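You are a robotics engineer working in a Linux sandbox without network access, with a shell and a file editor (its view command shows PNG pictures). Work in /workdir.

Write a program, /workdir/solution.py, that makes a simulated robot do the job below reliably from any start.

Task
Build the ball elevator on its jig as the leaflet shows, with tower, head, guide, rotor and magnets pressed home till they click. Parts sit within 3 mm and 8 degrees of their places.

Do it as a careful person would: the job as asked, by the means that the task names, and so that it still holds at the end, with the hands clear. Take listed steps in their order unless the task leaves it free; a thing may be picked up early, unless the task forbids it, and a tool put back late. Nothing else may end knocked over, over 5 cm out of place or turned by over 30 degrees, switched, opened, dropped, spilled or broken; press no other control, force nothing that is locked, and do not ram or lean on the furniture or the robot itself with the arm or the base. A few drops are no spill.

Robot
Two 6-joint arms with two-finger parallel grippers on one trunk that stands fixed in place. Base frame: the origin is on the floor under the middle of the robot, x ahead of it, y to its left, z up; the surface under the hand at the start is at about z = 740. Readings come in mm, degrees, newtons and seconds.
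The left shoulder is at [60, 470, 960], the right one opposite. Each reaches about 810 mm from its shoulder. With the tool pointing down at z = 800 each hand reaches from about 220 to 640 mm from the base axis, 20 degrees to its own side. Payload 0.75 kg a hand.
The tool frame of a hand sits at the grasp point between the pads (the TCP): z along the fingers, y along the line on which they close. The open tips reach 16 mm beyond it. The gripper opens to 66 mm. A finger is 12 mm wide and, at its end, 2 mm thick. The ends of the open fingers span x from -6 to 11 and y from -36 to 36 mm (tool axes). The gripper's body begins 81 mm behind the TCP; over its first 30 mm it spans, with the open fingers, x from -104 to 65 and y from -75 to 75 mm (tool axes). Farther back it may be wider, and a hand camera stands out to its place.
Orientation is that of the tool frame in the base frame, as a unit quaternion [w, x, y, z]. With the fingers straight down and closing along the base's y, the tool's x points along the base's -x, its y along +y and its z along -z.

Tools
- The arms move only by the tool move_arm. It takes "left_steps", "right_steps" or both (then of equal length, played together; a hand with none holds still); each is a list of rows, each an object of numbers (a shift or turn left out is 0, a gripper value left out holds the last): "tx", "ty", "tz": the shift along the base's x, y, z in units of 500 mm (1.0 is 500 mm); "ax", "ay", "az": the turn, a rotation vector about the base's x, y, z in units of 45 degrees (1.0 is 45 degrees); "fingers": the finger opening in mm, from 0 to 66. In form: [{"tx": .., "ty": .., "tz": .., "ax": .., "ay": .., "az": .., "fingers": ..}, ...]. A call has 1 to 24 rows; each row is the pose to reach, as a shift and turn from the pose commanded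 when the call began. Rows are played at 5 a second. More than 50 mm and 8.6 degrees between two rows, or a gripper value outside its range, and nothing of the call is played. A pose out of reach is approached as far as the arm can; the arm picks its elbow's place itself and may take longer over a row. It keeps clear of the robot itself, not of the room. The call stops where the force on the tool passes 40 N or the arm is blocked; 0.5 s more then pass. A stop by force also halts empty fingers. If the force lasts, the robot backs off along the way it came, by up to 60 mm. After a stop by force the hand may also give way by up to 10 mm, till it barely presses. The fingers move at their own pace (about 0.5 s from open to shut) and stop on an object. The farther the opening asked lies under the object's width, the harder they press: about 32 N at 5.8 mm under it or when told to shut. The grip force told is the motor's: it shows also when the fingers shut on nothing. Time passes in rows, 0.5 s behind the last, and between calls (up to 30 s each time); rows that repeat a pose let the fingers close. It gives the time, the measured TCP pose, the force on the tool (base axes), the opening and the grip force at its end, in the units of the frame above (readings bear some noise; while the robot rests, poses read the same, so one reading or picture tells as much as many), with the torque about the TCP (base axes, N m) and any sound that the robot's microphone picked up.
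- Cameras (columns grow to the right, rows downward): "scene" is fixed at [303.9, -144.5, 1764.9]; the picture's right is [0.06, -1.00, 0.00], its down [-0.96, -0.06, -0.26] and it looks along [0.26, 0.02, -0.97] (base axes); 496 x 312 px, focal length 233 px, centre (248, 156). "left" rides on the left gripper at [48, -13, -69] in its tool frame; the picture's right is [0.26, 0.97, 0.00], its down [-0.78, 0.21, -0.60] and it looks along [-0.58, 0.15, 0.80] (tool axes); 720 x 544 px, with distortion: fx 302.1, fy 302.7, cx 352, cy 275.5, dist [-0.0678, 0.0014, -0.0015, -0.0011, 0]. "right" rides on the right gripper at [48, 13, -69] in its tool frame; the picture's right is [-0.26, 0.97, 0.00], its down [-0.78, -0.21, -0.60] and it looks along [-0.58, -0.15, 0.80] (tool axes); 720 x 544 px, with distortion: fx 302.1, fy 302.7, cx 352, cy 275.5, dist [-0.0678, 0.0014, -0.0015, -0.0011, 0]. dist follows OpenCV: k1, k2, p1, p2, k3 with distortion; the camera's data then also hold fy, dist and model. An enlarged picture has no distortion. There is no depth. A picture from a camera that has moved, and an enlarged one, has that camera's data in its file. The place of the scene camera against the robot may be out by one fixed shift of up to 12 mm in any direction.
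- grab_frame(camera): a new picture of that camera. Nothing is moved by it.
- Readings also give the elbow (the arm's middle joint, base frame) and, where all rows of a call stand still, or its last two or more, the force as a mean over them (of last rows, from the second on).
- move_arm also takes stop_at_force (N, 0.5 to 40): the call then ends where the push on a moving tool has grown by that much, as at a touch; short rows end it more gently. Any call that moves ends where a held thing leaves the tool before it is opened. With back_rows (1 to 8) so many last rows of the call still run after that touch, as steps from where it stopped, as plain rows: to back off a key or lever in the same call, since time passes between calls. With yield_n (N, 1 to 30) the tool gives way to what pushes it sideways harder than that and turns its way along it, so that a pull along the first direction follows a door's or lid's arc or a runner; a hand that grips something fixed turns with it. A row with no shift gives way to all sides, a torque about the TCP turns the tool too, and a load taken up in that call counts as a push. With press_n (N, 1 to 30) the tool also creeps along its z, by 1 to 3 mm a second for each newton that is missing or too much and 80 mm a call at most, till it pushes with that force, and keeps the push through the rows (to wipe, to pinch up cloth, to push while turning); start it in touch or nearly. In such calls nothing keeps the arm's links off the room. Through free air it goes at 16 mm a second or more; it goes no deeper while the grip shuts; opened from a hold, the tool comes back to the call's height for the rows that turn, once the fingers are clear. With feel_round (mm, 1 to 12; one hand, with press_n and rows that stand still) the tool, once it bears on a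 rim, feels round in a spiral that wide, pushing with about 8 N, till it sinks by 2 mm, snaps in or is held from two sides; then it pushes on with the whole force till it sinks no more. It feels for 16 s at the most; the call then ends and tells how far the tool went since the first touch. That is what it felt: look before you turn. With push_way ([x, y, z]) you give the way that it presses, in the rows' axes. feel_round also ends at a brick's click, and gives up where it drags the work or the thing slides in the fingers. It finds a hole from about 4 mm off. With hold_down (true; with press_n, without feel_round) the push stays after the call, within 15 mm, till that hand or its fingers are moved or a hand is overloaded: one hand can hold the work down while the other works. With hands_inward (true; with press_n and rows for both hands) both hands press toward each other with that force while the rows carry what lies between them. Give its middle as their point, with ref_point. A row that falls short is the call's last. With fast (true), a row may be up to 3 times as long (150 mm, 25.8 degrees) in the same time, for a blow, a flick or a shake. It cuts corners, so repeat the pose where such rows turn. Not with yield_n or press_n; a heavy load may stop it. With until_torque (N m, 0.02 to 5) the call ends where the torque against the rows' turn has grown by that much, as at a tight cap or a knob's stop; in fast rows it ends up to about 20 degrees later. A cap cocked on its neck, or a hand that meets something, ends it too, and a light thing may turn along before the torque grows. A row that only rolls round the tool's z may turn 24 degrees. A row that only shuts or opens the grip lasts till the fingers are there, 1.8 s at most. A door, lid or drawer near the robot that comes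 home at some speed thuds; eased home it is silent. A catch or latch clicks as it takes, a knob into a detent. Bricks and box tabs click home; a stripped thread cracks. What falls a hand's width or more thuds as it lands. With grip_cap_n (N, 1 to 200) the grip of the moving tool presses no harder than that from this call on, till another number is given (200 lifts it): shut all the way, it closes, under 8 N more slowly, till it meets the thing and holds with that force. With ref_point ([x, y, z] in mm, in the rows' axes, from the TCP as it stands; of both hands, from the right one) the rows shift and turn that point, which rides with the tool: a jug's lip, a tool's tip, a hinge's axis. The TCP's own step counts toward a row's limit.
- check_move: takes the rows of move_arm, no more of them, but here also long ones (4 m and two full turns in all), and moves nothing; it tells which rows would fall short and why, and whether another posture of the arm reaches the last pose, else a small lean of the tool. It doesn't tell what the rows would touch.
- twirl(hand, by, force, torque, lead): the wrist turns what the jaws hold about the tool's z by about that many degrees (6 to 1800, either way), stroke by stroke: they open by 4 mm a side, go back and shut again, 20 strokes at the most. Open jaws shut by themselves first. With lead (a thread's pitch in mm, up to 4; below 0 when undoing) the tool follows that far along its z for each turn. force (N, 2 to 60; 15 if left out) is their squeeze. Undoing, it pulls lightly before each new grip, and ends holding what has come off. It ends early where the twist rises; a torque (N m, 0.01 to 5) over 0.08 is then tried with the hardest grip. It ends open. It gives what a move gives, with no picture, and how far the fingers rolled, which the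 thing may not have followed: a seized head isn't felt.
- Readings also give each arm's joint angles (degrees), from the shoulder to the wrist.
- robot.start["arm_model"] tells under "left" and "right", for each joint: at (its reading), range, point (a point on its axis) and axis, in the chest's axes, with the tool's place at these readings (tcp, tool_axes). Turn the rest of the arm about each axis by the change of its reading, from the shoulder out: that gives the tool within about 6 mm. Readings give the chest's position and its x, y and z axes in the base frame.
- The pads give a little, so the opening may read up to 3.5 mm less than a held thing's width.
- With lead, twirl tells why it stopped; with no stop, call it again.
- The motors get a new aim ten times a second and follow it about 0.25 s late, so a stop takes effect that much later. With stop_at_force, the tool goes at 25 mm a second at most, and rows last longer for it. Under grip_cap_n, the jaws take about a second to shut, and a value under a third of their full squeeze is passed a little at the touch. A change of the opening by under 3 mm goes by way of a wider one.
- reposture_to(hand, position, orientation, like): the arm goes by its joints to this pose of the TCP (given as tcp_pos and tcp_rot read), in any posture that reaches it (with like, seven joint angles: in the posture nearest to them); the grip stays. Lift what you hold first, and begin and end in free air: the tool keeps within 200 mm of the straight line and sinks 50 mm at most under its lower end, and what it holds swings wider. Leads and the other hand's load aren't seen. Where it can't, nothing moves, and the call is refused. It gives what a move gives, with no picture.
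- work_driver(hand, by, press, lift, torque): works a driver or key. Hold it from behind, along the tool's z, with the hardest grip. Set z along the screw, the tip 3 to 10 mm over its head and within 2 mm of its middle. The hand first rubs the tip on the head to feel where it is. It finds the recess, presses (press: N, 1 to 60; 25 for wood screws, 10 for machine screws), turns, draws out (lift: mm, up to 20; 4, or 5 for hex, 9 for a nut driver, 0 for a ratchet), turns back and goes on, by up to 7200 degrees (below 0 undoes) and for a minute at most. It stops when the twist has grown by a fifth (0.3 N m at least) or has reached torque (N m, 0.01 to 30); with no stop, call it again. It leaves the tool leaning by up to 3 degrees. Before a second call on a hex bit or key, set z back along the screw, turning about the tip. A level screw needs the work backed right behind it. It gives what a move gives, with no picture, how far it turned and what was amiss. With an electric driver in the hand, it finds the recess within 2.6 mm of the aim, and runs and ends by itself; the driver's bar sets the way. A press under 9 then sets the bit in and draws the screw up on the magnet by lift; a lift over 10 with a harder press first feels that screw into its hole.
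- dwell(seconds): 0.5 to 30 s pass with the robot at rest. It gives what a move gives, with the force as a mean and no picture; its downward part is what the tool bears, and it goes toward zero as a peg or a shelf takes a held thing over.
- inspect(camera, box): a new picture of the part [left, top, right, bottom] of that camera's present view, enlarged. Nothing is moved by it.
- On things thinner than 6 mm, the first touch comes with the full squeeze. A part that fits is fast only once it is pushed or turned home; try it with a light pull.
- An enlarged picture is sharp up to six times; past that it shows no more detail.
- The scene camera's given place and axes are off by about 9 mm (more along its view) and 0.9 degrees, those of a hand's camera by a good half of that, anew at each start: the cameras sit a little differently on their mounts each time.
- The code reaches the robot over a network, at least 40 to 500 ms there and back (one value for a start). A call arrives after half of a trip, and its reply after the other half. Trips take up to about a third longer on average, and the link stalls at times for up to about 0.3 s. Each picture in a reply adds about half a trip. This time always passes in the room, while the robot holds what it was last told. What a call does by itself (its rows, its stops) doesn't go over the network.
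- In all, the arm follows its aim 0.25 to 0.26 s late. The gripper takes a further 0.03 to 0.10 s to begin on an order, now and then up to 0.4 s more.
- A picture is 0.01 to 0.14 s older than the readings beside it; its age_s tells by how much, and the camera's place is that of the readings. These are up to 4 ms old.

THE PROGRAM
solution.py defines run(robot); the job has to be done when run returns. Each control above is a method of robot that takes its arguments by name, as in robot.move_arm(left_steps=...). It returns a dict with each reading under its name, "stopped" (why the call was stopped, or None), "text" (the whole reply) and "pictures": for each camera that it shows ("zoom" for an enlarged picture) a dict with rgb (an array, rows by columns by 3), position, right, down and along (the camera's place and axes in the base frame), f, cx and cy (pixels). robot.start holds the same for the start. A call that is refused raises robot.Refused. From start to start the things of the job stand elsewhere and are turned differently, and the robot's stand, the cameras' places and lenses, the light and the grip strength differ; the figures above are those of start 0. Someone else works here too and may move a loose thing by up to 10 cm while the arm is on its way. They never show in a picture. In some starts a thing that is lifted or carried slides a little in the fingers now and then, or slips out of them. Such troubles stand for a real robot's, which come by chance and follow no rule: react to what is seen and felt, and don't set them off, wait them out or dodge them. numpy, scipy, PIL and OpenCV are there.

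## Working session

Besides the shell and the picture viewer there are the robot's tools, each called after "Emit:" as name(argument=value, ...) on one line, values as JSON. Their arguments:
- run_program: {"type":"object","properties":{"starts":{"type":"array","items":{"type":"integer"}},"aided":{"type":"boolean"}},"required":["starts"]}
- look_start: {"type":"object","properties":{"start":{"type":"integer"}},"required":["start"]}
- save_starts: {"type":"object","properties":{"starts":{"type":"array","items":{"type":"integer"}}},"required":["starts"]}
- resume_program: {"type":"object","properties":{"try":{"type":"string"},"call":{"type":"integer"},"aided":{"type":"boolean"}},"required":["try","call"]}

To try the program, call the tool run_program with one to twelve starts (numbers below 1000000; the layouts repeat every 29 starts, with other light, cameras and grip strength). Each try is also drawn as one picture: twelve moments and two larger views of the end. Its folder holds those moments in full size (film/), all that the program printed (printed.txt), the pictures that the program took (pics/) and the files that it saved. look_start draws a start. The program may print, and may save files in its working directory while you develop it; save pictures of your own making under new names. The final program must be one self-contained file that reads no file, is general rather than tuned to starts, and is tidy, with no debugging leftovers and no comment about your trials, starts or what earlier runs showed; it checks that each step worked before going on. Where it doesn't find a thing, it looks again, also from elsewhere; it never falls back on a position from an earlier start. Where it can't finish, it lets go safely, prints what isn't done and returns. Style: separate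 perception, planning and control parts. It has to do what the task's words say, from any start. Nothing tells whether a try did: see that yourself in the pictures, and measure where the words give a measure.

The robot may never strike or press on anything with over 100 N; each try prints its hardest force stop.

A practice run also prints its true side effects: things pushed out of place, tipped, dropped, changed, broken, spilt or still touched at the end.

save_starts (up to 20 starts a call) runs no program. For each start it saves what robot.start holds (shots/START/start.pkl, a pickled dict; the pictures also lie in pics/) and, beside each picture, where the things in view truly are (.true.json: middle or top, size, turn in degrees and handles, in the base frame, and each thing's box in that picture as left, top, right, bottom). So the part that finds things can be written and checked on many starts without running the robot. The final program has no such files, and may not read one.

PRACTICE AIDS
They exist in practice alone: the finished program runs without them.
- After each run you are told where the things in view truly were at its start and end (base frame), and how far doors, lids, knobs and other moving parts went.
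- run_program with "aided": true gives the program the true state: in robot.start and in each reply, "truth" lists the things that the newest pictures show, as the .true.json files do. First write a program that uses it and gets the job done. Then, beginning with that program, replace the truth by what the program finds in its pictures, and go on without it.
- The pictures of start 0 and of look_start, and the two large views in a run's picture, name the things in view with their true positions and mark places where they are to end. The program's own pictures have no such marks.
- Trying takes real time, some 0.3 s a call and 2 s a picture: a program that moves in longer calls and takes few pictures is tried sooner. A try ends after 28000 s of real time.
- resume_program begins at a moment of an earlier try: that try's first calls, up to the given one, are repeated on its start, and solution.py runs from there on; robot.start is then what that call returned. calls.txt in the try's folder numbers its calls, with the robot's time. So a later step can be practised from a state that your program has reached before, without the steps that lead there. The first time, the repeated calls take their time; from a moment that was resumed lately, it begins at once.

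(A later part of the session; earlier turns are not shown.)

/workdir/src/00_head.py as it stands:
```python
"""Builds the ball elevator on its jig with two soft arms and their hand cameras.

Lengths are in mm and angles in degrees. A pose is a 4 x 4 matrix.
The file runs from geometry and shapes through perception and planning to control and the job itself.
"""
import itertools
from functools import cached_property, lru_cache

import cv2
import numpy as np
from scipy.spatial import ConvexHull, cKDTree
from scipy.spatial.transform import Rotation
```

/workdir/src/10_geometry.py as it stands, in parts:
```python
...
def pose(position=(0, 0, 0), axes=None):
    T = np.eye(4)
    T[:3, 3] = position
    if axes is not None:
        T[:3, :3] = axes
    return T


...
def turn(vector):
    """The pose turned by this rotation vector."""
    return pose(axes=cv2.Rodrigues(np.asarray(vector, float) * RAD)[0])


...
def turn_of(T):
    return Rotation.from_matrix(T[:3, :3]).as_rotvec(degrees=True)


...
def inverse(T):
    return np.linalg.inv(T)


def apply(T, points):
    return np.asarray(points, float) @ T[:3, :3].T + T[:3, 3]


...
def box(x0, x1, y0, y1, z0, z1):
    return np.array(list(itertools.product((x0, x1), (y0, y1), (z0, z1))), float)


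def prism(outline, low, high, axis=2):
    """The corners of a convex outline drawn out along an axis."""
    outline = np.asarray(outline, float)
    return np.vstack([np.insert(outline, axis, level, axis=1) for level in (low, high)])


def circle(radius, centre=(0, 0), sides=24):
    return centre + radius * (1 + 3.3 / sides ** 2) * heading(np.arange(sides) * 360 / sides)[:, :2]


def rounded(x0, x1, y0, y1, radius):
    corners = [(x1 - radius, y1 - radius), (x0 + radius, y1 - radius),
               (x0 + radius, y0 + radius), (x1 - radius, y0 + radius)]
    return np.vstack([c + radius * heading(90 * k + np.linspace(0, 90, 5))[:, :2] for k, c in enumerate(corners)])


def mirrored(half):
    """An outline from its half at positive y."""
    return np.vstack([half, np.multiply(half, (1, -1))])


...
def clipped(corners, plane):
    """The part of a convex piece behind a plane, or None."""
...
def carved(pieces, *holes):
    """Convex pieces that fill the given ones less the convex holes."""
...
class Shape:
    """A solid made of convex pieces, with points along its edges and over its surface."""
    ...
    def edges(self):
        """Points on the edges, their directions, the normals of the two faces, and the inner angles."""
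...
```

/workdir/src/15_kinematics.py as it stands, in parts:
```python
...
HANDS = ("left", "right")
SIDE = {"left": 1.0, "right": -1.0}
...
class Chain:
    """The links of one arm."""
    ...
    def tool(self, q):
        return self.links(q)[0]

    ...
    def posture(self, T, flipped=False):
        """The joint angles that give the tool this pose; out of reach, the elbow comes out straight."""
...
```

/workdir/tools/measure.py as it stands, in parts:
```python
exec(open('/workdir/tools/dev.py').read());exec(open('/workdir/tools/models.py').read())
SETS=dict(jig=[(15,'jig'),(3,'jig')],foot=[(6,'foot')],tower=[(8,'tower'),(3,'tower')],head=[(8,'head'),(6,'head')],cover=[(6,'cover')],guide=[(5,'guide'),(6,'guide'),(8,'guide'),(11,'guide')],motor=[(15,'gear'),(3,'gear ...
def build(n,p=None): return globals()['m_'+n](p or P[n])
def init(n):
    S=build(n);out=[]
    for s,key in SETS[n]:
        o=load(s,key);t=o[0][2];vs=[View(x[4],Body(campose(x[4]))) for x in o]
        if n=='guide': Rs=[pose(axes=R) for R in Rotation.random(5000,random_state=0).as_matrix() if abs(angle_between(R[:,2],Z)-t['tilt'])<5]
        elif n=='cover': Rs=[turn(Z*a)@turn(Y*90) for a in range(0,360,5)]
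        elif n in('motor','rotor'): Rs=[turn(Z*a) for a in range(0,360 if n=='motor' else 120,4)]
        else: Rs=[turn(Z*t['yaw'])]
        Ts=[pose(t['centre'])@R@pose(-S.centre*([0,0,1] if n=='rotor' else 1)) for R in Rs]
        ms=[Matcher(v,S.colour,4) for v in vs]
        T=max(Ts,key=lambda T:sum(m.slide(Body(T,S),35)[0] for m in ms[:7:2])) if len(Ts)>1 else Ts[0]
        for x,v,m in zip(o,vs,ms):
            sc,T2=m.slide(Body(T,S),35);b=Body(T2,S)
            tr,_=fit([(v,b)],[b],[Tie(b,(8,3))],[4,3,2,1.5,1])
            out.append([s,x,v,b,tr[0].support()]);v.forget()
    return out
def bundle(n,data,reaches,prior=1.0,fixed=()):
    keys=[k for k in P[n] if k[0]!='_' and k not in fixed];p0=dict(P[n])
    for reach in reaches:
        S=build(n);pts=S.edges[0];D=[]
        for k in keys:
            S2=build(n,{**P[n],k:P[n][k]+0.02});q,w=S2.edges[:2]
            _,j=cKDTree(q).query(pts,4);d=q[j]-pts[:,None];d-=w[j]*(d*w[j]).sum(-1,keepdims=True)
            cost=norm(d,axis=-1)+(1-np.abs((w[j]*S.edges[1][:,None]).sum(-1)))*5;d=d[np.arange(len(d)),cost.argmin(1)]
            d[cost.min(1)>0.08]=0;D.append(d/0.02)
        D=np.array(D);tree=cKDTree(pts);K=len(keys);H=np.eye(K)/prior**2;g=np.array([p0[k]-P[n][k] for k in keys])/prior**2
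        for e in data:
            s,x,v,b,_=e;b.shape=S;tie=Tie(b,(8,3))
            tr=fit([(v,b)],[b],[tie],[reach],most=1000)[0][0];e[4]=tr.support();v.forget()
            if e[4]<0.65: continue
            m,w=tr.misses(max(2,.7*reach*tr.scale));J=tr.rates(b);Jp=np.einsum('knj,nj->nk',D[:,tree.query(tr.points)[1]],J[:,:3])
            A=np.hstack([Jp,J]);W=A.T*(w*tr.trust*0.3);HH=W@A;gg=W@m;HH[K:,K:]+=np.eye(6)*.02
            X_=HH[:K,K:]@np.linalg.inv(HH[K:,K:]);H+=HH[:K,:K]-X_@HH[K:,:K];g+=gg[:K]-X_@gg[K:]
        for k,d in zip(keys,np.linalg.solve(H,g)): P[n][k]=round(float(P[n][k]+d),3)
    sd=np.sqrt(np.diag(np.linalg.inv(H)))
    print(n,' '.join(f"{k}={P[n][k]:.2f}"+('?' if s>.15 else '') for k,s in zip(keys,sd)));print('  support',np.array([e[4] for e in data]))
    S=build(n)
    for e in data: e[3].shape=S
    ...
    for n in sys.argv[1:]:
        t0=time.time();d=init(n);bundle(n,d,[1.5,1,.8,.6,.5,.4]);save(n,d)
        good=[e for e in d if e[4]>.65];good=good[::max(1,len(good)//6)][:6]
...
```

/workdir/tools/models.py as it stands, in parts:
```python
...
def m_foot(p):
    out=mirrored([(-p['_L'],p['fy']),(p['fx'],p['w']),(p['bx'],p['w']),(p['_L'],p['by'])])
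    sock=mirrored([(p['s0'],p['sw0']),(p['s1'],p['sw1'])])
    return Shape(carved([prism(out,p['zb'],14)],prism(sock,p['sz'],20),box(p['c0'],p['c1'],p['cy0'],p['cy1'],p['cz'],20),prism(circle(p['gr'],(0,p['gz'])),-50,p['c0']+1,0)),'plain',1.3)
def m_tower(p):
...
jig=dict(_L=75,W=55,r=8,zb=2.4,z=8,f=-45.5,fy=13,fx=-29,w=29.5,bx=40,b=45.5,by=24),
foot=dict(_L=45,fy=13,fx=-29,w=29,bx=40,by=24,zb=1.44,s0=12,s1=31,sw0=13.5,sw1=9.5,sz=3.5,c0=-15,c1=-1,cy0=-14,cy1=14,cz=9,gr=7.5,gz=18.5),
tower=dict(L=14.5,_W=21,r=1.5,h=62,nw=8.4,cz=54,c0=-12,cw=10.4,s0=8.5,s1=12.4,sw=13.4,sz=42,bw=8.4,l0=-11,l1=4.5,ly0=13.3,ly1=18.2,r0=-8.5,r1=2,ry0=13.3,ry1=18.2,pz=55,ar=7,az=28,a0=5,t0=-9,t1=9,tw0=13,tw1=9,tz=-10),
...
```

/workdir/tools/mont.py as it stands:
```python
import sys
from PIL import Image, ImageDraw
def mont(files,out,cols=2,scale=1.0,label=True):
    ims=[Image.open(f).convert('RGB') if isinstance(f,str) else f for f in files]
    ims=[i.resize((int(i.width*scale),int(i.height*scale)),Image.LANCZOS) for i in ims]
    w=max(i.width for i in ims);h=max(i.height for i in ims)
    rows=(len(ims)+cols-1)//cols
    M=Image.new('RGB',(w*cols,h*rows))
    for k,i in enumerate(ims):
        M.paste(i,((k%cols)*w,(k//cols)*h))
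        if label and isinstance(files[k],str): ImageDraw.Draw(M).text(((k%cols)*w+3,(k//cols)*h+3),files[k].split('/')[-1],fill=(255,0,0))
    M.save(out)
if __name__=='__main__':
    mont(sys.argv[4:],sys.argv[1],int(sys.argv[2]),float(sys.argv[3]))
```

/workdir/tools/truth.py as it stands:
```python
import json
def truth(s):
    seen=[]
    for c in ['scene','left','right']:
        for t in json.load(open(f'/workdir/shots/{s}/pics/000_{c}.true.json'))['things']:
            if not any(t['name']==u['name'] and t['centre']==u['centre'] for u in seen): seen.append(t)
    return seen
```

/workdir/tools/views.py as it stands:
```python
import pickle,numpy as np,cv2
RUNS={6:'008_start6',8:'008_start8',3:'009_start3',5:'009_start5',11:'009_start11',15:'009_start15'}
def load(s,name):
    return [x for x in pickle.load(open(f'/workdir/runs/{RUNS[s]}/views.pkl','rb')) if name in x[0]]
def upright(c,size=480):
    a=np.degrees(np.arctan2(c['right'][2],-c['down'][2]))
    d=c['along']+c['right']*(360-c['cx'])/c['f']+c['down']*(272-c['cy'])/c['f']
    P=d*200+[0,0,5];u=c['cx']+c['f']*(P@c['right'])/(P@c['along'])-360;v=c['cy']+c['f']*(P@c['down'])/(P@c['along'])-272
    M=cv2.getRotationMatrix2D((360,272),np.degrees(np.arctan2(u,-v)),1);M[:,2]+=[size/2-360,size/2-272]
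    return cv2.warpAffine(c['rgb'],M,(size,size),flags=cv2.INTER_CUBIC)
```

View /workdir/tmp/a.png

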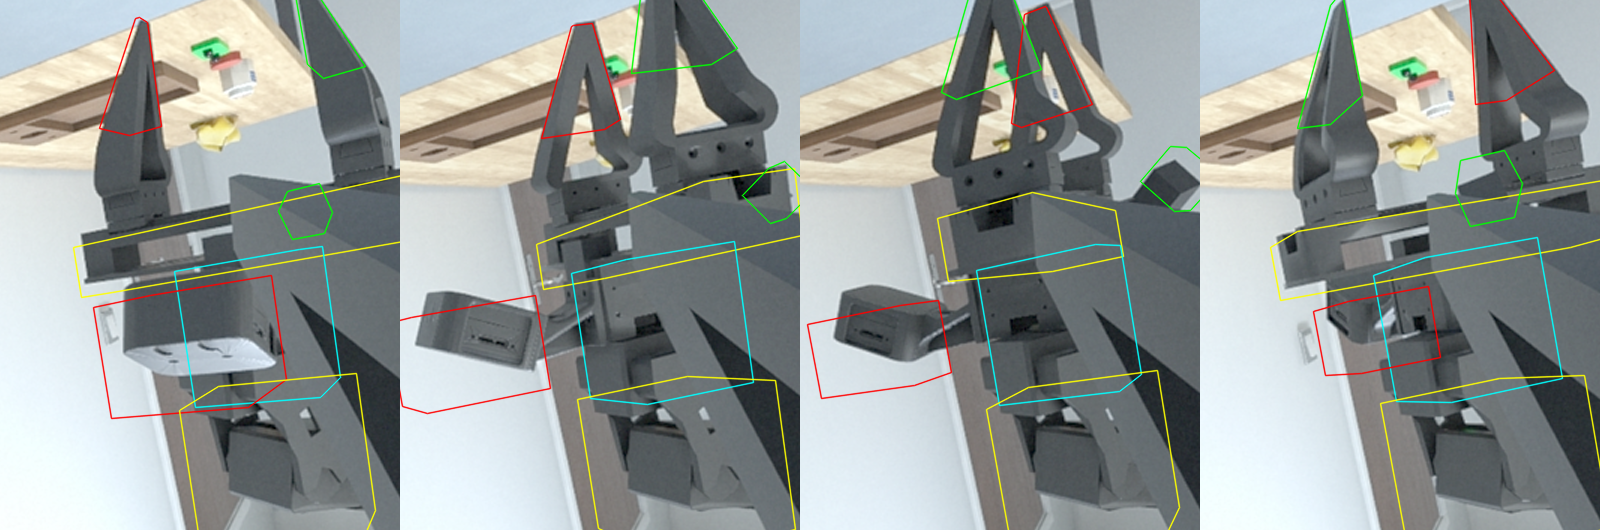

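View /workdir/tmp/b.png

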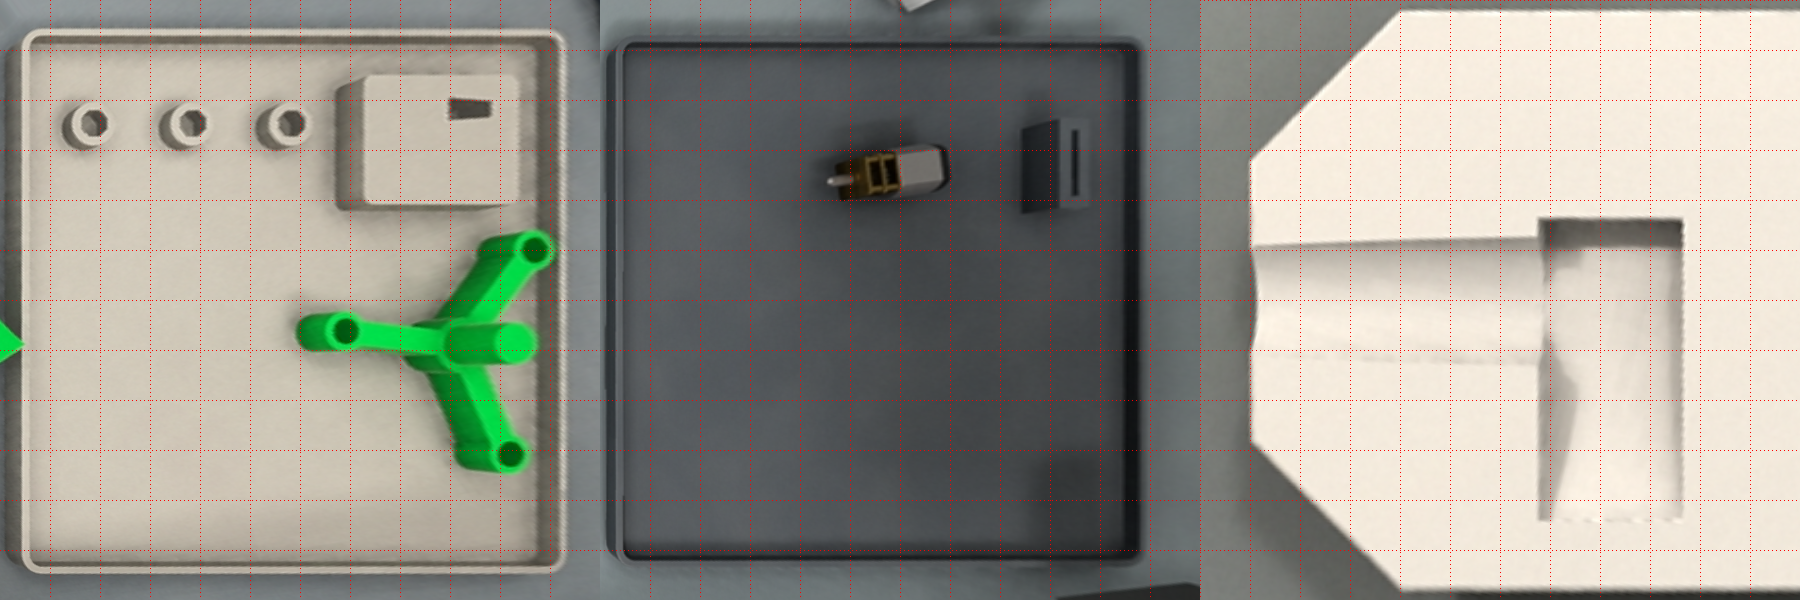

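```bash
cd /workdir && export OMP_NUM_THREADS=1 OPENBLAS_NUM_THREADS=1 && python3 - <<'E'
s=open('tools/models.py').read()
s=s.replace("P=dict(\n","""def tray(p): return carved([prism(rounded(-110,110,-110,110,p['r']),0,p['h'])],prism(rounded(-p['w'],p['w'],-p['w'],p['w'],3),4,20))
def m_white(p):
    rings=[q for i in range(3) for q in carved([prism(circle(p['ro'],(p['rx']+i*p['rd'],p['ry']),16),4,p['rh'])],prism(circle(p['ri'],(p['rx']+i*p['rd'],p['ry']),8),0,20))]
    return Shape(tray(p)+rings+carved([prism(rounded(p['x0'],p['x1'],p['y0'],p['y1'],3),4,p['bh'])],prism(mirrored([(-8.3,4.25),(8.3,3.05)])+(p['sx'],p['sy']),4.5,20)),'plain',2.5)
def m_dark(p):
    return Shape(tray(p)+carved([box(p['x0'],p['x1'],p['y0'],p['y1'],4,p['bh'])],box(p['sx']-p['sw'],p['sx']+p['sw'],p['sy']-p['sl'],p['sy']+p['sl'],5,30)),'plain',2.5)
P=dict(
white=dict(r=6,h=10,w=107,ro=9,ri=5.5,rx=-82,rd=39,ry=70,rh=9,x0=30,x1=92,y0=38,y1=90,bh=13,sx=72,sy=77),
dark=dict(r=6,h=10,w=107,x0=60,x1=72,y0=37,y1=72,bh=19,sx=66,sy=55,sw=1.7,sl=13.3),
""")
s=s.replace("box(p['c0'],p['c1'],p['cy0'],p['cy1'],p['cz'],20),prism(circle(p['gr'],(0,p['gz'])),-50,p['c0']+1,0))","prism([(p['py0'],p['pz0']),(p['py1'],p['pz1']),(p['py1'],20),(p['py0'],20)],p['c0'],p['c1'],0),np.vstack([prism(circle(8,(0,p['ga'])),-45.1,-45.1,0),prism(circle(8,(0,p['gb'])),-16,-16,0)]))")
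s=s.replace("cy0=-14,cy1=14,cz=9,gr=7.5,gz=18.5","py0=-22,py1=8.2,pz0=12.5,pz1=9.5,ga=19.8,gb=18.9")
open('tools/models.py','w').write(s)
s=open('tools/measure.py').read()
s=s.replace("SETS=dict(","SETS=dict(white=[(5,'rotor parts')],dark=[(5,'elevator parts')],").replace("[4,3,2,1.5,1])","[10,8,6]*(n in('white','dark'))+[4,3,2,1.5,1])").replace("bundle(n,d,[1.5","bundle(n,d,[6,6,4,4,3,2]*(n in('white','dark'))+[1.5").replace(",.5,.4]);save",",.5,.4],3.0 if n in('white','dark') else 1.0);save").replace("e[4]<0.65: continue","e[4]<(0.4 if n in('white','dark') else .65): continue")
open('tools/measure.py','w').write(s)
E
python3 tools/measure.py white dark foot; python3 - <<'E'
exec(open('/workdir/tools/dev.py').read())
for s in range(19):
    r=pickle.load(open(f'shots/{s}/start.pkl','rb'))
    print(s,[(t['centre'][:2],t['yaw']) for t in truth(s) if 'leaflet' in t['name']],r['left_joint angles'],r['right_joint angles'])
print(r['arm_model']['left'])
E
```

```text
white r=8.20? h=10.05 w=107.05 ro=8.11 ri=6.00 rx=-80.71 rd=38.96 ry=71.73 rh=7.36? x0=26.24? x1=91.98? y0=38.00 y1=89.96 bh=12.83? sx=70.68? sy=76.07?
  support [0.75 0.69 0.66 0.6  0.76 0.84 0.8  0.69 0.66 0.72]
  time 23.446178436279297
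dark r=4.85? h=10.21 w=107.10 x0=66.10? x1=75.58 y0=38.08? y1=74.87? bh=19.51? sx=67.61? sy=54.41? sw=3.31? sl=13.55?
  support [0.71 0.67 0.65 0.69 0.74 0.65 0.77 0.68 0.68 0.58]
  time 8.683002471923828
foot fy=14.00 fx=-29.97 w=28.98 bx=40.01 by=24.02 zb=1.45 s0=11.29 s1=31.80 sw0=14.31 sw1=10.20 sz=5.10 c0=-16.24 c1=-1.73 py0=-22.16 py1=8.32 pz0=12.50? pz1=10.15? ga=19.75 gb=18.52
  support [0.9  0.92 0.86 0.88 0.87 0.93 0.91 0.84 0.83 0.8  0.84]
  time 8.470692873001099
0 [] [61.4, 23.6, 0.0, 59.2, 0.0, 97.9, 61.4] [17.5, 5.0, 0.0, 90.7, -0.1, 85.1, 17.3]
1 [] [59.8, 9.6, 0.0, 75.9, 0.1, 95.2, 59.6] [51.7, 16.0, 0.0, 78.5, 0.0, 86.2, 51.6]
2 [] [53.5, 24.5, 0.0, 68.1, 0.2, 88.3, 53.3] [38.1, -3.3, 0.0, 93.1, 0.0, 90.8, 38.0]
3 [] [36.9, 15.6, 0.0, 85.1, -0.1, 80.1, 36.7] [51.5, 15.1, 0.0, 83.8, 0.0, 81.8, 51.5]
4 [] [51.2, 13.2, 0.0, 78.1, 0.0, 89.3, 51.1] [51.3, 13.6, 0.0, 79.8, 0.0, 87.2, 51.2]
5 [([754.0, -60.0], -94.0)] [32.3, 5.8, 0.0, 97.0, 0.0, 77.9, 32.2] [54.9, 31.6, 0.0, 53.6, 0.1, 95.6, 54.8]
6 [] [42.3, 14.3, 0.0, 80.7, 0.0, 85.9, 42.2] [61.0, 20.4, 0.0, 66.1, 0.1, 94.3, 60.9]
7 [] [61.1, 21.1, 0.0, 63.4, 0.0, 96.4, 61.0] [38.1, -3.2, 0.0, 90.0, 0.0, 93.9, 38.0]
8 [] [52.4, 19.2, 0.0, 69.7, 0.0, 92.0, 52.2] [39.5, 4.2, 0.0, 98.7, -0.2, 77.8, 39.4]
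9 [] [51.1, 12.8, 0.0, 83.9, -0.1, 83.9, 51.1] [52.4, 18.9, 0.0, 72.1, 0.0, 89.6, 52.2]
10 [] [51.5, 14.8, 0.0, 80.3, 0.0, 85.5, 51.4] [51.7, 15.4, 0.0, 74.8, 0.0, 90.5, 51.5]
11 [] [44.2, 21.9, 0.0, 75.8, -0.1, 83.1, 44.1] [60.7, 18.3, 0.0, 65.6, 0.1, 96.7, 60.4]
12 [] [50.8, 10.8, 0.0, 82.9, 0.0, 87.0, 50.7] [51.6, 15.3, 0.0, 71.4, 0.0, 93.9, 51.5]
13 [] [55.4, 33.3, 0.0, 55.3, 0.0, 92.1, 55.2] [22.8, 11.0, 0.0, 89.4, 0.3, 80.3, 22.7]
14 [] [60.6, 17.9, 0.0, 67.0, 0.0, 95.9, 60.5] [40.5, 7.0, 0.0, 87.2, 0.0, 86.3, 40.2]
15 [] [40.3, 6.4, 0.0, 85.8, 0.1, 88.4, 40.2] [52.6, 20.2, 0.0, 71.9, 0.0, 88.6, 52.6]
16 [] [34.0, 7.3, 0.0, 83.4, 0.1, 90.1, 33.9] [44.3, 22.8, 0.0, 79.0, 0.0, 79.0, 44.3]
17 [] [52.2, 18.6, 0.0, 70.0, 0.0, 92.2, 52.1] [41.7, 12.6, 0.0, 87.2, 0.0, 81.1, 41.6]
18 [] [56.5, 39.2, 0.0, 43.6, 0.0, 98.2, 56.3] [21.9, -3.1, 0.0, 103.3, 0.0, 80.3, 21.8]
{'at': [56.47, 39.18, 0.0, 43.61, 0.01, 98.18, 56.29], 'range': [[-175.0, 175.0], [-104.0, 70.0], [0.0, 0.0], [2.0, 178.0], [-175.0, 175.0], [-105.0, 126.0], [-175.0, 175.0]], 'point': [[60.0, 470.0, -48.1], [60.0, 470.0, 0.0], [60.0, 470.0, 0.0], [190.2, 273.5, 194.9], [299.8, 108.1, 220.0], [354.6, 25.4, 232.6], [353.6, 26.9, 127.9]], 'axis': [[0.0, 0.0, -1.0], [0.8336, 0.5523, 0.0], [0.0, 0.0, 0.0], [0.8336, 0.5523, 0.0], [-0.548, 0.827, -0.1256], [0.8336, 0.5523, -0.0002], [0.0095, -0.0139, 0.9999]], 'slides': [False, False, False, False, False, False, False], 'tcp': [352.8, 28.2, 32.9], 'tool_axes': [[-1.0, 0.0024, 0.0087], [0.0025, 0.9999, 0.0139], [-0.0087, 0.0139, -0.9999]]}
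```

```bash
cd /workdir && export OMP_NUM_THREADS=1 OPENBLAS_NUM_THREADS=1 && cat > src/20_shapes.py <<'E'

# ======================================================================================================
# The kit and the fingers (a part's front is its -x, its top its +z, as it sits in the elevator)
# ======================================================================================================

TABLE = 740.0
TRAY_FLOOR = 4.0
ROTOR_ARM = 48.0


def tenon(outline, depth, chamfer):
    outline = np.asarray(outline, float)
    return np.vstack([prism(outline, chamfer - depth, 0),
                      prism(outline - chamfer * np.sign(outline - outline.mean(0)), -depth, 0)])


def oblong(x0, x1, y0, y1):
    return list(itertools.product((x0, x1), (y0, y1)))


def jig_shape():
    pocket = mirrored([(-45.55, 14.2), (-30.25, 29.5), (40.3, 29.5), (45.55, 24.2)])
    return Shape(carved([prism(rounded(-75, 75, -55, 55, 7.5), 2.5, 14)], prism(pocket, 9, 20)), "blue", 2.0)


def foot_shape():
    body = prism(mirrored([(-45, 14), (-30, 29), (40, 29), (45, 24)]), 1.45, 14)
    socket = prism(mirrored([(11.3, 14.3), (31.8, 10.2)]), 5.1, 20)
    ramp = prism([(-22.15, 12.5), (8.3, 10.15), (8.3, 20), (-22.15, 20)], -16.25, -1.75, 0)
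    groove = np.vstack([prism(circle(8, (0, 19.75)), -45.1, -45.1, 0), prism(circle(8, (0, 18.5)), -16, -16, 0)])
    return Shape(carved([body], socket, ramp, groove), "plain", 1.3)


def tower_shape():
    arch = np.vstack([circle(6.9, (0, 29.35)), [(-6.9, 5.65), (6.9, 5.65)]])
    body = carved([prism(rounded(-14.52, 14.52, -21, 21, 1.4), 0, 62.3)],
                  box(-20, 20, -8.27, 8.27, 54.3, 80), box(-11.87, 20, -10.27, 10.27, 54.3, 80),
                  box(8.97, 12.23, -13.25, 13.25, 42.5, 80), box(8.97, 20, -8, 8, 42.5, 80),
                  box(-11.25, 5.25, 13.1, 18.15, 54.5, 80), box(-8.72, 2.72, -18.15, -13.1, 54.5, 80),
                  prism(arch, -20, 20, 0))
    return Shape(body + [tenon(mirrored([(-10, 14), (10, 10.05)]), 9.3, 1.15)])


def head_shape():
    waist = box(-11.45, 11.45, -13.15, 13.5, 28.6, 28.6)
    legs = carved([np.vstack([box(-11.45, 11.45, -21, 21, 0, 11.9), waist])], box(-20, 20, -10.5, 10.5, -1, 8.4))
    top = carved([np.vstack([waist, box(-21.45, 15.05, -16.05, 24.1, 47, 56.8)])],
                 prism(mirrored([(-17.28, 4.28), (-0.76, 3.02)]) + (0, 15.6), 48.6, 80),
                 prism(circle(8.23, (0, 62.36)), -40, 40, 0))
    tenons = [tenon(oblong(-8, 8, 13.35, 17.9), 8, 0.95), tenon(oblong(-5.45, 5.45, -17.9, -13.35), 8, 0.95)]
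    return Shape(legs + top + tenons)


def cover_shape():
    plate = np.vstack([box(0, 2.65, -12.95, 12.95, 0.9, 34), box(0.9, 1.75, -11.9, 11.9, 0, 0)])
    return Shape([plate, box(0, 9.4, -12.95, 12.95, 23.45, 34)], "green", 0.8)


def guide_shape():
    outer = [(-12.5, 3.93), (-19.95, 0.61), (-25.06, -4.96), (-28.73, -12.54), (-30.79, -20.41), (-31.17, -26.75)]
    inner = [(-12.5, -5.5), (-14.02, -7.97), (-17.07, -9.35), (-19.68, -14.08), (-24.6, -23.57), (-26.24, -28.49)]
    wall = [prism(outer[i:i + 2] + inner[i:i + 2], 0, 13.2) for i in range(5)]
    peg = tenon(mirrored([(-8.1, 3.97), (8.1, 2.83)]), 8.1, 1.0)
    return Shape(wall + [box(-13.15, 10, -7.45, 5.85, 0, 13.2), peg], "green", 0.8)


def motor_shape():
    can = prism(circle(10.26), 13.77, 30.64, 0)
    can = clipped(clipped(can, np.array([0, 0, 1, -8.08])), np.array([0, 0, -1, -8.08]))
    cap = prism(oblong(-6.35, 6.35, -8.2, 8.2) + oblong(-10.04, 10.04, -3.1, 3.1), 30.64, 34, 0)
    plates = [prism(rounded(-8.2, 8.2, -8.2, 8.2, 0.8), x, x + 1.08, 0) for x in (0, 6.15, 12.69)]
    shaft = np.vstack([prism(circle(2.05), -9.8, 0, 0), prism(circle(1.0), -10.5, 0, 0)])
    pieces = [can, cap, shaft, prism(circle(4.14), -1.02, 0, 0), box(0, 13.77, -7.3, 7.3, -6.4, 6.4)] + plates
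    return Shape([0.98 * piece for piece in pieces], "plain", 0.8)


def rotor_shape():
    """The rotor lies on its back, with the knob along +z."""
    ring = carved([prism(circle(8, (ROTOR_ARM, 0)), 0, 9.6)], prism(circle(5.24, (ROTOR_ARM, 0)), 2.95, 20))
    arm = ring + [box(0, ROTOR_ARM - 6, -4.98, 4.98, 0, 9.6)]
    arms = [apply(turn(Z * angle), piece) for angle in (0, 120, 240) for piece in arm]
    return Shape(arms + [prism(circle(11.1), 0, 9.6), prism(circle(7.93), 9.6, 22.7)], "green", 1.2)


def tray_shape(holders):
    rim = carved([prism(rounded(-110, 110, -110, 110, 6), 0, 10)], prism(rounded(-107, 107, -107, 107, 3), 4, 20))
    return Shape(rim + holders, "plain", 3.0)


RINGS = [(-80.7 + 39 * k, 71.7) for k in range(3)]
SHAPES = {
    "jig": jig_shape(), "foot": foot_shape(), "tower": tower_shape(), "cover": cover_shape(),
    "motor": motor_shape(), "head": head_shape(), "guide": guide_shape(), "rotor": rotor_shape(),
    "magnet": Shape([prism(circle(5), 0, 15)], "plain", 0.8),
    "dark tray": tray_shape([box(57, 69, 37, 73, 4, 19)]),
    "white tray": tray_shape([prism(rounded(27, 92, 38, 90, 3), 4, 13)] + [prism(circle(8.1, c, 12), 4, 8) for c in RINGS]),
}

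FINGER_END = np.vstack([box(-2.4, 7.4, -0.4, 1.2, 15.5, 15.5), box(-18, 17, 3.7, 20, -30, -30)])
FINGER_BACK = [np.vstack([box(-16, 15.5, 3.2, 17.5, -24, -24), box(-24, 27, 4, 26, -42, -50), box(-21, 20, 5, 26, -58, -58)]),
               box(-21, 19, 0, 24, -81, -56)]
PAD = np.array([2.5, 0, 14.5])


@lru_cache(maxsize=32)
def finger_shape(opening, whole=True):
    """Both fingers in the tool frame; without their back parts, they keep only the edges that are exact."""
    pieces = [FINGER_END] + FINGER_BACK * whole
    shape = Shape([(piece + Y * opening / 2) * (1, side, 1) for piece in pieces for side in (1, -1)], "black", 0.7)
    if not whole:
        shape.edges = tuple(a[shape.edges[0][:, 2] > -18] for a in shape.edges)
    return shape

E
cat > exp/e5.py <<'E'
import pickle
def run(robot):
    rng=np.random.default_rng(1);log=[]
    ch={h:Chain(h,[60,470*SIDE[h],960]) for h in HANDS}
    def tp(r,h): q=list(r[h+'_tcp_rot']);return pose(r[h+'_tcp_pos'],Rotation.from_quat(q[1:]+q[:1]).as_matrix())
    cmd={h:tp(robot.start,h) for h in HANDS};aim={h:ch[h].posture(cmd[h]) for h in HANDS}
    def note(kind,r): log.append((kind,dict(aim),{k:v for k,v in r.items() if k not in('pictures','arm_model')}))
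    def play(paths,kind):
        kw={}
        for h in HANDS:
            rows=[dict(zip('tx ty tz ax ay az'.split(),map(float,np.r_[(T[:3,3]-cmd[h][:3,3])/500,turn_of(T@inverse(cmd[h]))/45]))) for T in ch[h].tool(paths[h])]
            kw[h+'_steps']=rows;aim[h]=np.array(paths[h][-1]);cmd[h]=ch[h].tool(aim[h])
        r=robot.move_arm(**kw);note(kind,r)
        if r['stopped']: print(r['stopped']);raise SystemExit
    def go(q):
        a=dict(aim);n=int(max(np.abs(q-a[h]).sum() for h in HANDS)/5)+1
        f=np.arange(1,n+1)[:,None]/n
        for i in range(0,n,24): play({h:a[h]+f[i:i+24]*(q-a[h]) for h in HANDS},'go')
    note('start',robot.start);note('dwell',robot.dwell(seconds=2))
    play({h:[aim[h]]*3 for h in HANDS},'still');print(log[-1][2]['text'])
    band=np.array([.25,1.05,.55,.4,.3,.4])
    for q in([25,5,90,0,80,0],[35,30,60,30,70,60],[10,-10,110,-50,40,-80]):
        q=np.array(q,float);go(q)
        for s in(.5,.5,1,2,4): note('dwell',robot.dwell(seconds=s))
        for k in [0.3*i for i in range(1,11)]+[3-0.3*i for i in range(1,15)]: play({h:[q+band*k] for h in HANDS},'ramp')
        for i in range(14): d=band*rng.uniform(-2,2,6);play({h:[q+d]*int(rng.integers(1,4))*0+[q+d]*(1+i%3) for h in HANDS},'step')
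        for i in range(8): d=band*rng.uniform(-2,2,6);play({h:[q+d]*3+[q] for h in HANDS},'pulse');log[-1][2]['pulse']=d
    pickle.dump(log,open('id.pkl','wb'))
E
cat src/00_head.py src/10_geometry.py src/15_kinematics.py exp/e5.py > solution.py; time python3 -c "
exec(open('/workdir/tools/dev.py').read())
t=time.time()
for k,s in SHAPES.items(): print(k,len(s.pieces),len(s.planes),len(s.edges[0]),round(time.time()-t,2))"
```

```text
jig 9 71 900 0.01
foot 31 192 1024 0.08
tower 39 285 3130 0.17
cover 2 16 442 0.17
motor 8 178 1790 0.2
head 34 203 1710 0.24
guide 7 48 748 0.24
rotor 80 556 2133 0.39
magnet 1 26 552 0.4
dark tray 22 140 1348 0.42
white tray 25 198 1604 0.44
real	0m0.987s
user	0m0.821s
sys	0m0.142s
```

Emit:
run_program(starts=[0,1,2], aided=true)

```text
start 0: the program ran to its end; ended at 204 s after 163 calls; force stops 0; side effects: none; picture: runs/010_start0/film.png
truly, at the start (base frame, mm): elevator jig middle [367.0, -129.0, 747.0], turned -178.0 degrees; elevator foot middle [606.0, -90.0, 747.0], turned 22.0 degrees; motor cover middle [577.0, -295.0, 745.0], turned 143.0 degrees; gear motor middle [487.0, -337.0, 752.0], turned -30.0 degrees; elevator tower middle [284.0, -400.0, 776.0], turned 149.0 degrees; chute head middle [281.0, -320.0, 772.0], turned -33.0 degrees; curved ball guide middle [601.0, -178.0, 753.0], turned -7.0 degrees; three-armed rotor middle [413.0, 140.0, 755.0], turned 66.0 degrees; rod magnet middle [582.0, 15.0, 747.0], turned 10.0 degrees; rod magnet middle [660.0, 130.0, 747.0], turned 33.0 degrees; elevator parts tray middle [435.0, -340.0, 749.0], turned -90.0 degrees; rotor parts tray middle [433.0, 97.0, 746.0], turned -81.0 degrees
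truly, at the end (base frame, mm): elevator jig middle [367.0, -129.0, 747.0], turned -178.0 degrees; elevator foot middle [606.0, -90.0, 747.0], turned 22.0 degrees; motor cover middle [577.0, -295.0, 745.0], turned 143.0 degrees; gear motor middle [487.0, -337.0, 752.0], turned -30.0 degrees; elevator tower middle [284.0, -400.0, 776.0], turned 149.0 degrees; chute head middle [281.0, -320.0, 772.0], turned -33.0 degrees; curved ball guide middle [601.0, -178.0, 753.0], turned -7.0 degrees; three-armed rotor middle [413.0, 140.0, 755.0], turned 66.0 degrees; rod magnet middle [582.0, 15.0, 747.0], turned 10.0 degrees; rod magnet middle [660.0, 130.0, 747.0], turned 33.0 degrees; elevator parts tray middle [435.0, -340.0, 749.0], turned -90.0 degrees; ball rest middle [517.0, 732.0, 744.0], turned 0.0 degrees
t: 3.8
left_tcp_pos: [284.6, 57.5, 1049.0]
left_tcp_rot: [-0.003, 0.0, 1.0, 0.006]
left_contact_force: [-1.9, 3.4, -2.9]
left_mean force: [-2.0, 3.91, -2.69]
left_torque: [-0.11, -0.08, 0.0]
left_gripper_width: 65.9
left_finger_force: 0.1
left_joint angles: [61.4, 23.7, 0.0, 59.1, 0.0, 98.1, 61.4]
left_elbow: [144.0, 316.0, 1211.0]
right_tcp_pos: [424.1, -356.1, 1024.8]
right_tcp_rot: [-0.005, -0.001, 1.0, -0.003]
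right_contact_force: [-1.0, 0.1, -1.3]
right_mean force: [-1.05, -0.21, -0.61]
right_torque: [-0.05, -0.07, -0.03]
right_gripper_width: 65.9
right_finger_force: 0.0
right_joint angles: [17.4, 5.0, 0.0, 90.6, 0.0, 85.1, 17.3]
right_elbow: [141.0, -444.1, 1254.0]
left joints allow a turn about the tool's z of: [230.0, -110.0]
right joints allow a turn about the tool's z of: [150.0, -190.0]
chest position: [0.1, -0.1, 960.0]
chest axes: [[1.0, 0.0, 0.0], [0.0, 1.0, 0.0], [0.0, 0.0, 1.0]]

start 1: the program ran to its end; ended at 215 s after 163 calls; force stops 0; side effects: none; picture: runs/010_start1/film.png
truly, at the start (base frame, mm): elevator jig middle [557.0, -22.0, 747.0], turned -21.0 degrees; elevator foot middle [383.0, -233.0, 751.0], turned -80.0 degrees; motor cover middle [644.0, -338.0, 745.0], turned 8.0 degrees; gear motor middle [487.0, -287.0, 752.0], turned -30.0 degrees; elevator tower middle [578.0, -218.0, 776.0], turned 40.0 degrees; chute head middle [403.0, -138.0, 772.0], turned 79.0 degrees; three-armed rotor middle [300.0, 6.0, 751.0], turned -16.0 degrees; rod magnet middle [377.0, 173.0, 751.0], turned -41.0 degrees; rod magnet middle [363.0, 278.0, 751.0], turned -54.0 degrees; rod magnet middle [451.0, 139.0, 751.0], turned 143.0 degrees; elevator parts tray middle [435.0, -290.0, 749.0], turned -90.0 degrees; rotor parts tray middle [435.0, 180.0, 746.0], turned -90.0 degrees
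truly, at the end (base frame, mm): elevator jig middle [557.0, -22.0, 747.0], turned -21.0 degrees; elevator foot middle [383.0, -233.0, 751.0], turned -80.0 degrees; motor cover middle [644.0, -338.0, 745.0], turned 8.0 degrees; gear motor middle [487.0, -287.0, 752.0], turned -30.0 degrees; elevator tower middle [578.0, -218.0, 776.0], turned 40.0 degrees; chute head middle [403.0, -138.0, 772.0], turned 79.0 degrees; three-armed rotor middle [300.0, 6.0, 751.0], turned -16.0 degrees; rod magnet middle [377.0, 173.0, 751.0], turned -41.0 degrees; rod magnet middle [363.0, 278.0, 751.0], turned -54.0 degrees; rod magnet middle [451.0, 139.0, 751.0], turned 143.0 degrees; elevator parts tray middle [435.0, -290.0, 749.0], turned -90.0 degrees
t: 4.0
left_tcp_pos: [264.3, 119.4, 1069.9]
left_tcp_rot: [-0.003, 0.001, 1.0, 0.004]
left_contact_force: [-1.5, 0.7, -0.5]
left_mean force: [-1.22, 1.71, -1.59]
left_torque: [-0.02, -0.09, -0.02]
left_gripper_width: 66.0
left_finger_force: 0.1
left_joint angles: [59.7, 9.6, 0.0, 75.8, 0.1, 95.2, 59.6]
left_elbow: [115.0, 376.1, 1246.0]
right_tcp_pos: [330.1, -127.3, 1009.4]
right_tcp_rot: [-0.004, -0.001, 1.0, -0.005]
right_contact_force: [-2.0, -2.8, -2.0]
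right_mean force: [-2.11, -2.77, -1.53]
right_torque: [0.1, -0.08, 0.03]
right_gripper_width: 66.0
right_finger_force: 0.0
right_joint angles: [51.7, 16.0, 0.0, 78.3, 0.0, 86.4, 51.6]
right_elbow: [146.9, -360.0, 1231.9]
left joints allow a turn about the tool's z of: [230.0, -110.0]
right joints allow a turn about the tool's z of: [120.0, -220.0]
chest position: [0.1, -0.0, 960.0]
chest axes: [[1.0, 0.0, 0.0], [0.0, 1.0, 0.0], [0.0, 0.0, 1.0]]

start 2: the program ran to its end; ended at 232 s after 163 calls; force stops 0; side effects: none; picture: runs/010_start2/film.png
truly, at the start (base frame, mm): elevator jig middle [424.0, -82.0, 747.0], turned 15.0 degrees; elevator foot middle [377.0, -298.0, 751.0], turned -86.0 degrees; motor cover middle [300.0, -192.0, 745.0], turned 56.0 degrees; gear motor middle [487.0, -337.0, 752.0], turned -30.0 degrees; elevator tower middle [581.0, -303.0, 776.0], turned 82.0 degrees; chute head middle [281.0, -359.0, 772.0], turned 6.0 degrees; curved ball guide middle [594.0, -108.0, 753.0], turned -41.0 degrees; three-armed rotor middle [523.0, 390.0, 751.0], turned -109.0 degrees; rod magnet middle [298.0, -34.0, 747.0], turned 41.0 degrees; rod magnet middle [555.0, 1.0, 747.0], turned 95.0 degrees; rod magnet middle [593.0, 36.0, 747.0], turned -62.0 degrees; rotor parts tray middle [412.0, 118.0, 746.0], turned -89.0 degrees; elevator parts tray middle [435.0, -340.0, 749.0], turned -90.0 degrees
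truly, at the end (base frame, mm): elevator jig middle [424.0, -82.0, 747.0], turned 15.0 degrees; elevator foot middle [377.0, -298.0, 751.0], turned -86.0 degrees; motor cover middle [300.0, -192.0, 745.0], turned 56.0 degrees; gear motor middle [487.0, -337.0, 752.0], turned -30.0 degrees; elevator tower middle [581.0, -303.0, 776.0], turned 82.0 degrees; chute head middle [281.0, -359.0, 772.0], turned 6.0 degrees; curved ball guide middle [594.0, -108.0, 753.0], turned -41.0 degrees; three-armed rotor middle [523.0, 390.0, 751.0], turned -109.0 degrees; rod magnet middle [298.0, -34.0, 747.0], turned 41.0 degrees; rod magnet middle [555.0, 1.0, 747.0], turned 95.0 degrees; rod magnet middle [593.0, 36.0, 747.0], turned -62.0 degrees; elevator parts tray middle [435.0, -340.0, 749.0], turned -90.0 degrees; black ball middle [517.0, 711.0, 751.0], turned 0.0 degrees; ball rest middle [517.0, 732.0, 744.0], turned 0.0 degrees; black ball middle [517.0, 753.0, 751.0], turned 0.0 degrees
t: 4.0
left_tcp_pos: [342.4, 87.6, 994.4]
left_tcp_rot: [-0.005, 0.001, 1.0, 0.005]
left_contact_force: [0.9, -1.7, 0.3]
left_mean force: [0.93, -1.14, 0.94]
left_torque: [0.15, 0.06, 0.04]
left_gripper_width: 66.0
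left_finger_force: 0.0
left_joint angles: [53.5, 24.5, 0.0, 68.1, 0.2, 88.2, 53.3]
left_elbow: [166.0, 325.9, 1208.1]
right_tcp_pos: [327.9, -260.6, 1063.9]
right_tcp_rot: [-0.003, -0.001, 1.0, -0.004]
right_contact_force: [0.8, 0.1, 0.6]
right_mean force: [0.76, 0.38, 0.63]
right_torque: [-0.01, 0.06, -0.01]
right_gripper_width: 66.0
right_finger_force: 0.1
right_joint angles: [38.1, -3.3, 0.0, 93.1, -0.1, 90.8, 38.0]
right_elbow: [93.1, -444.1, 1262.9]
left joints allow a turn about the tool's z of: [220.0, -120.0]
right joints allow a turn about the tool's z of: [130.0, -210.0]
chest position: [0.1, -0.0, 960.1]
chest axes: [[1.0, 0.0, 0.0], [0.0, 1.0, 0.0], [0.0, 0.0, 1.0]]
```

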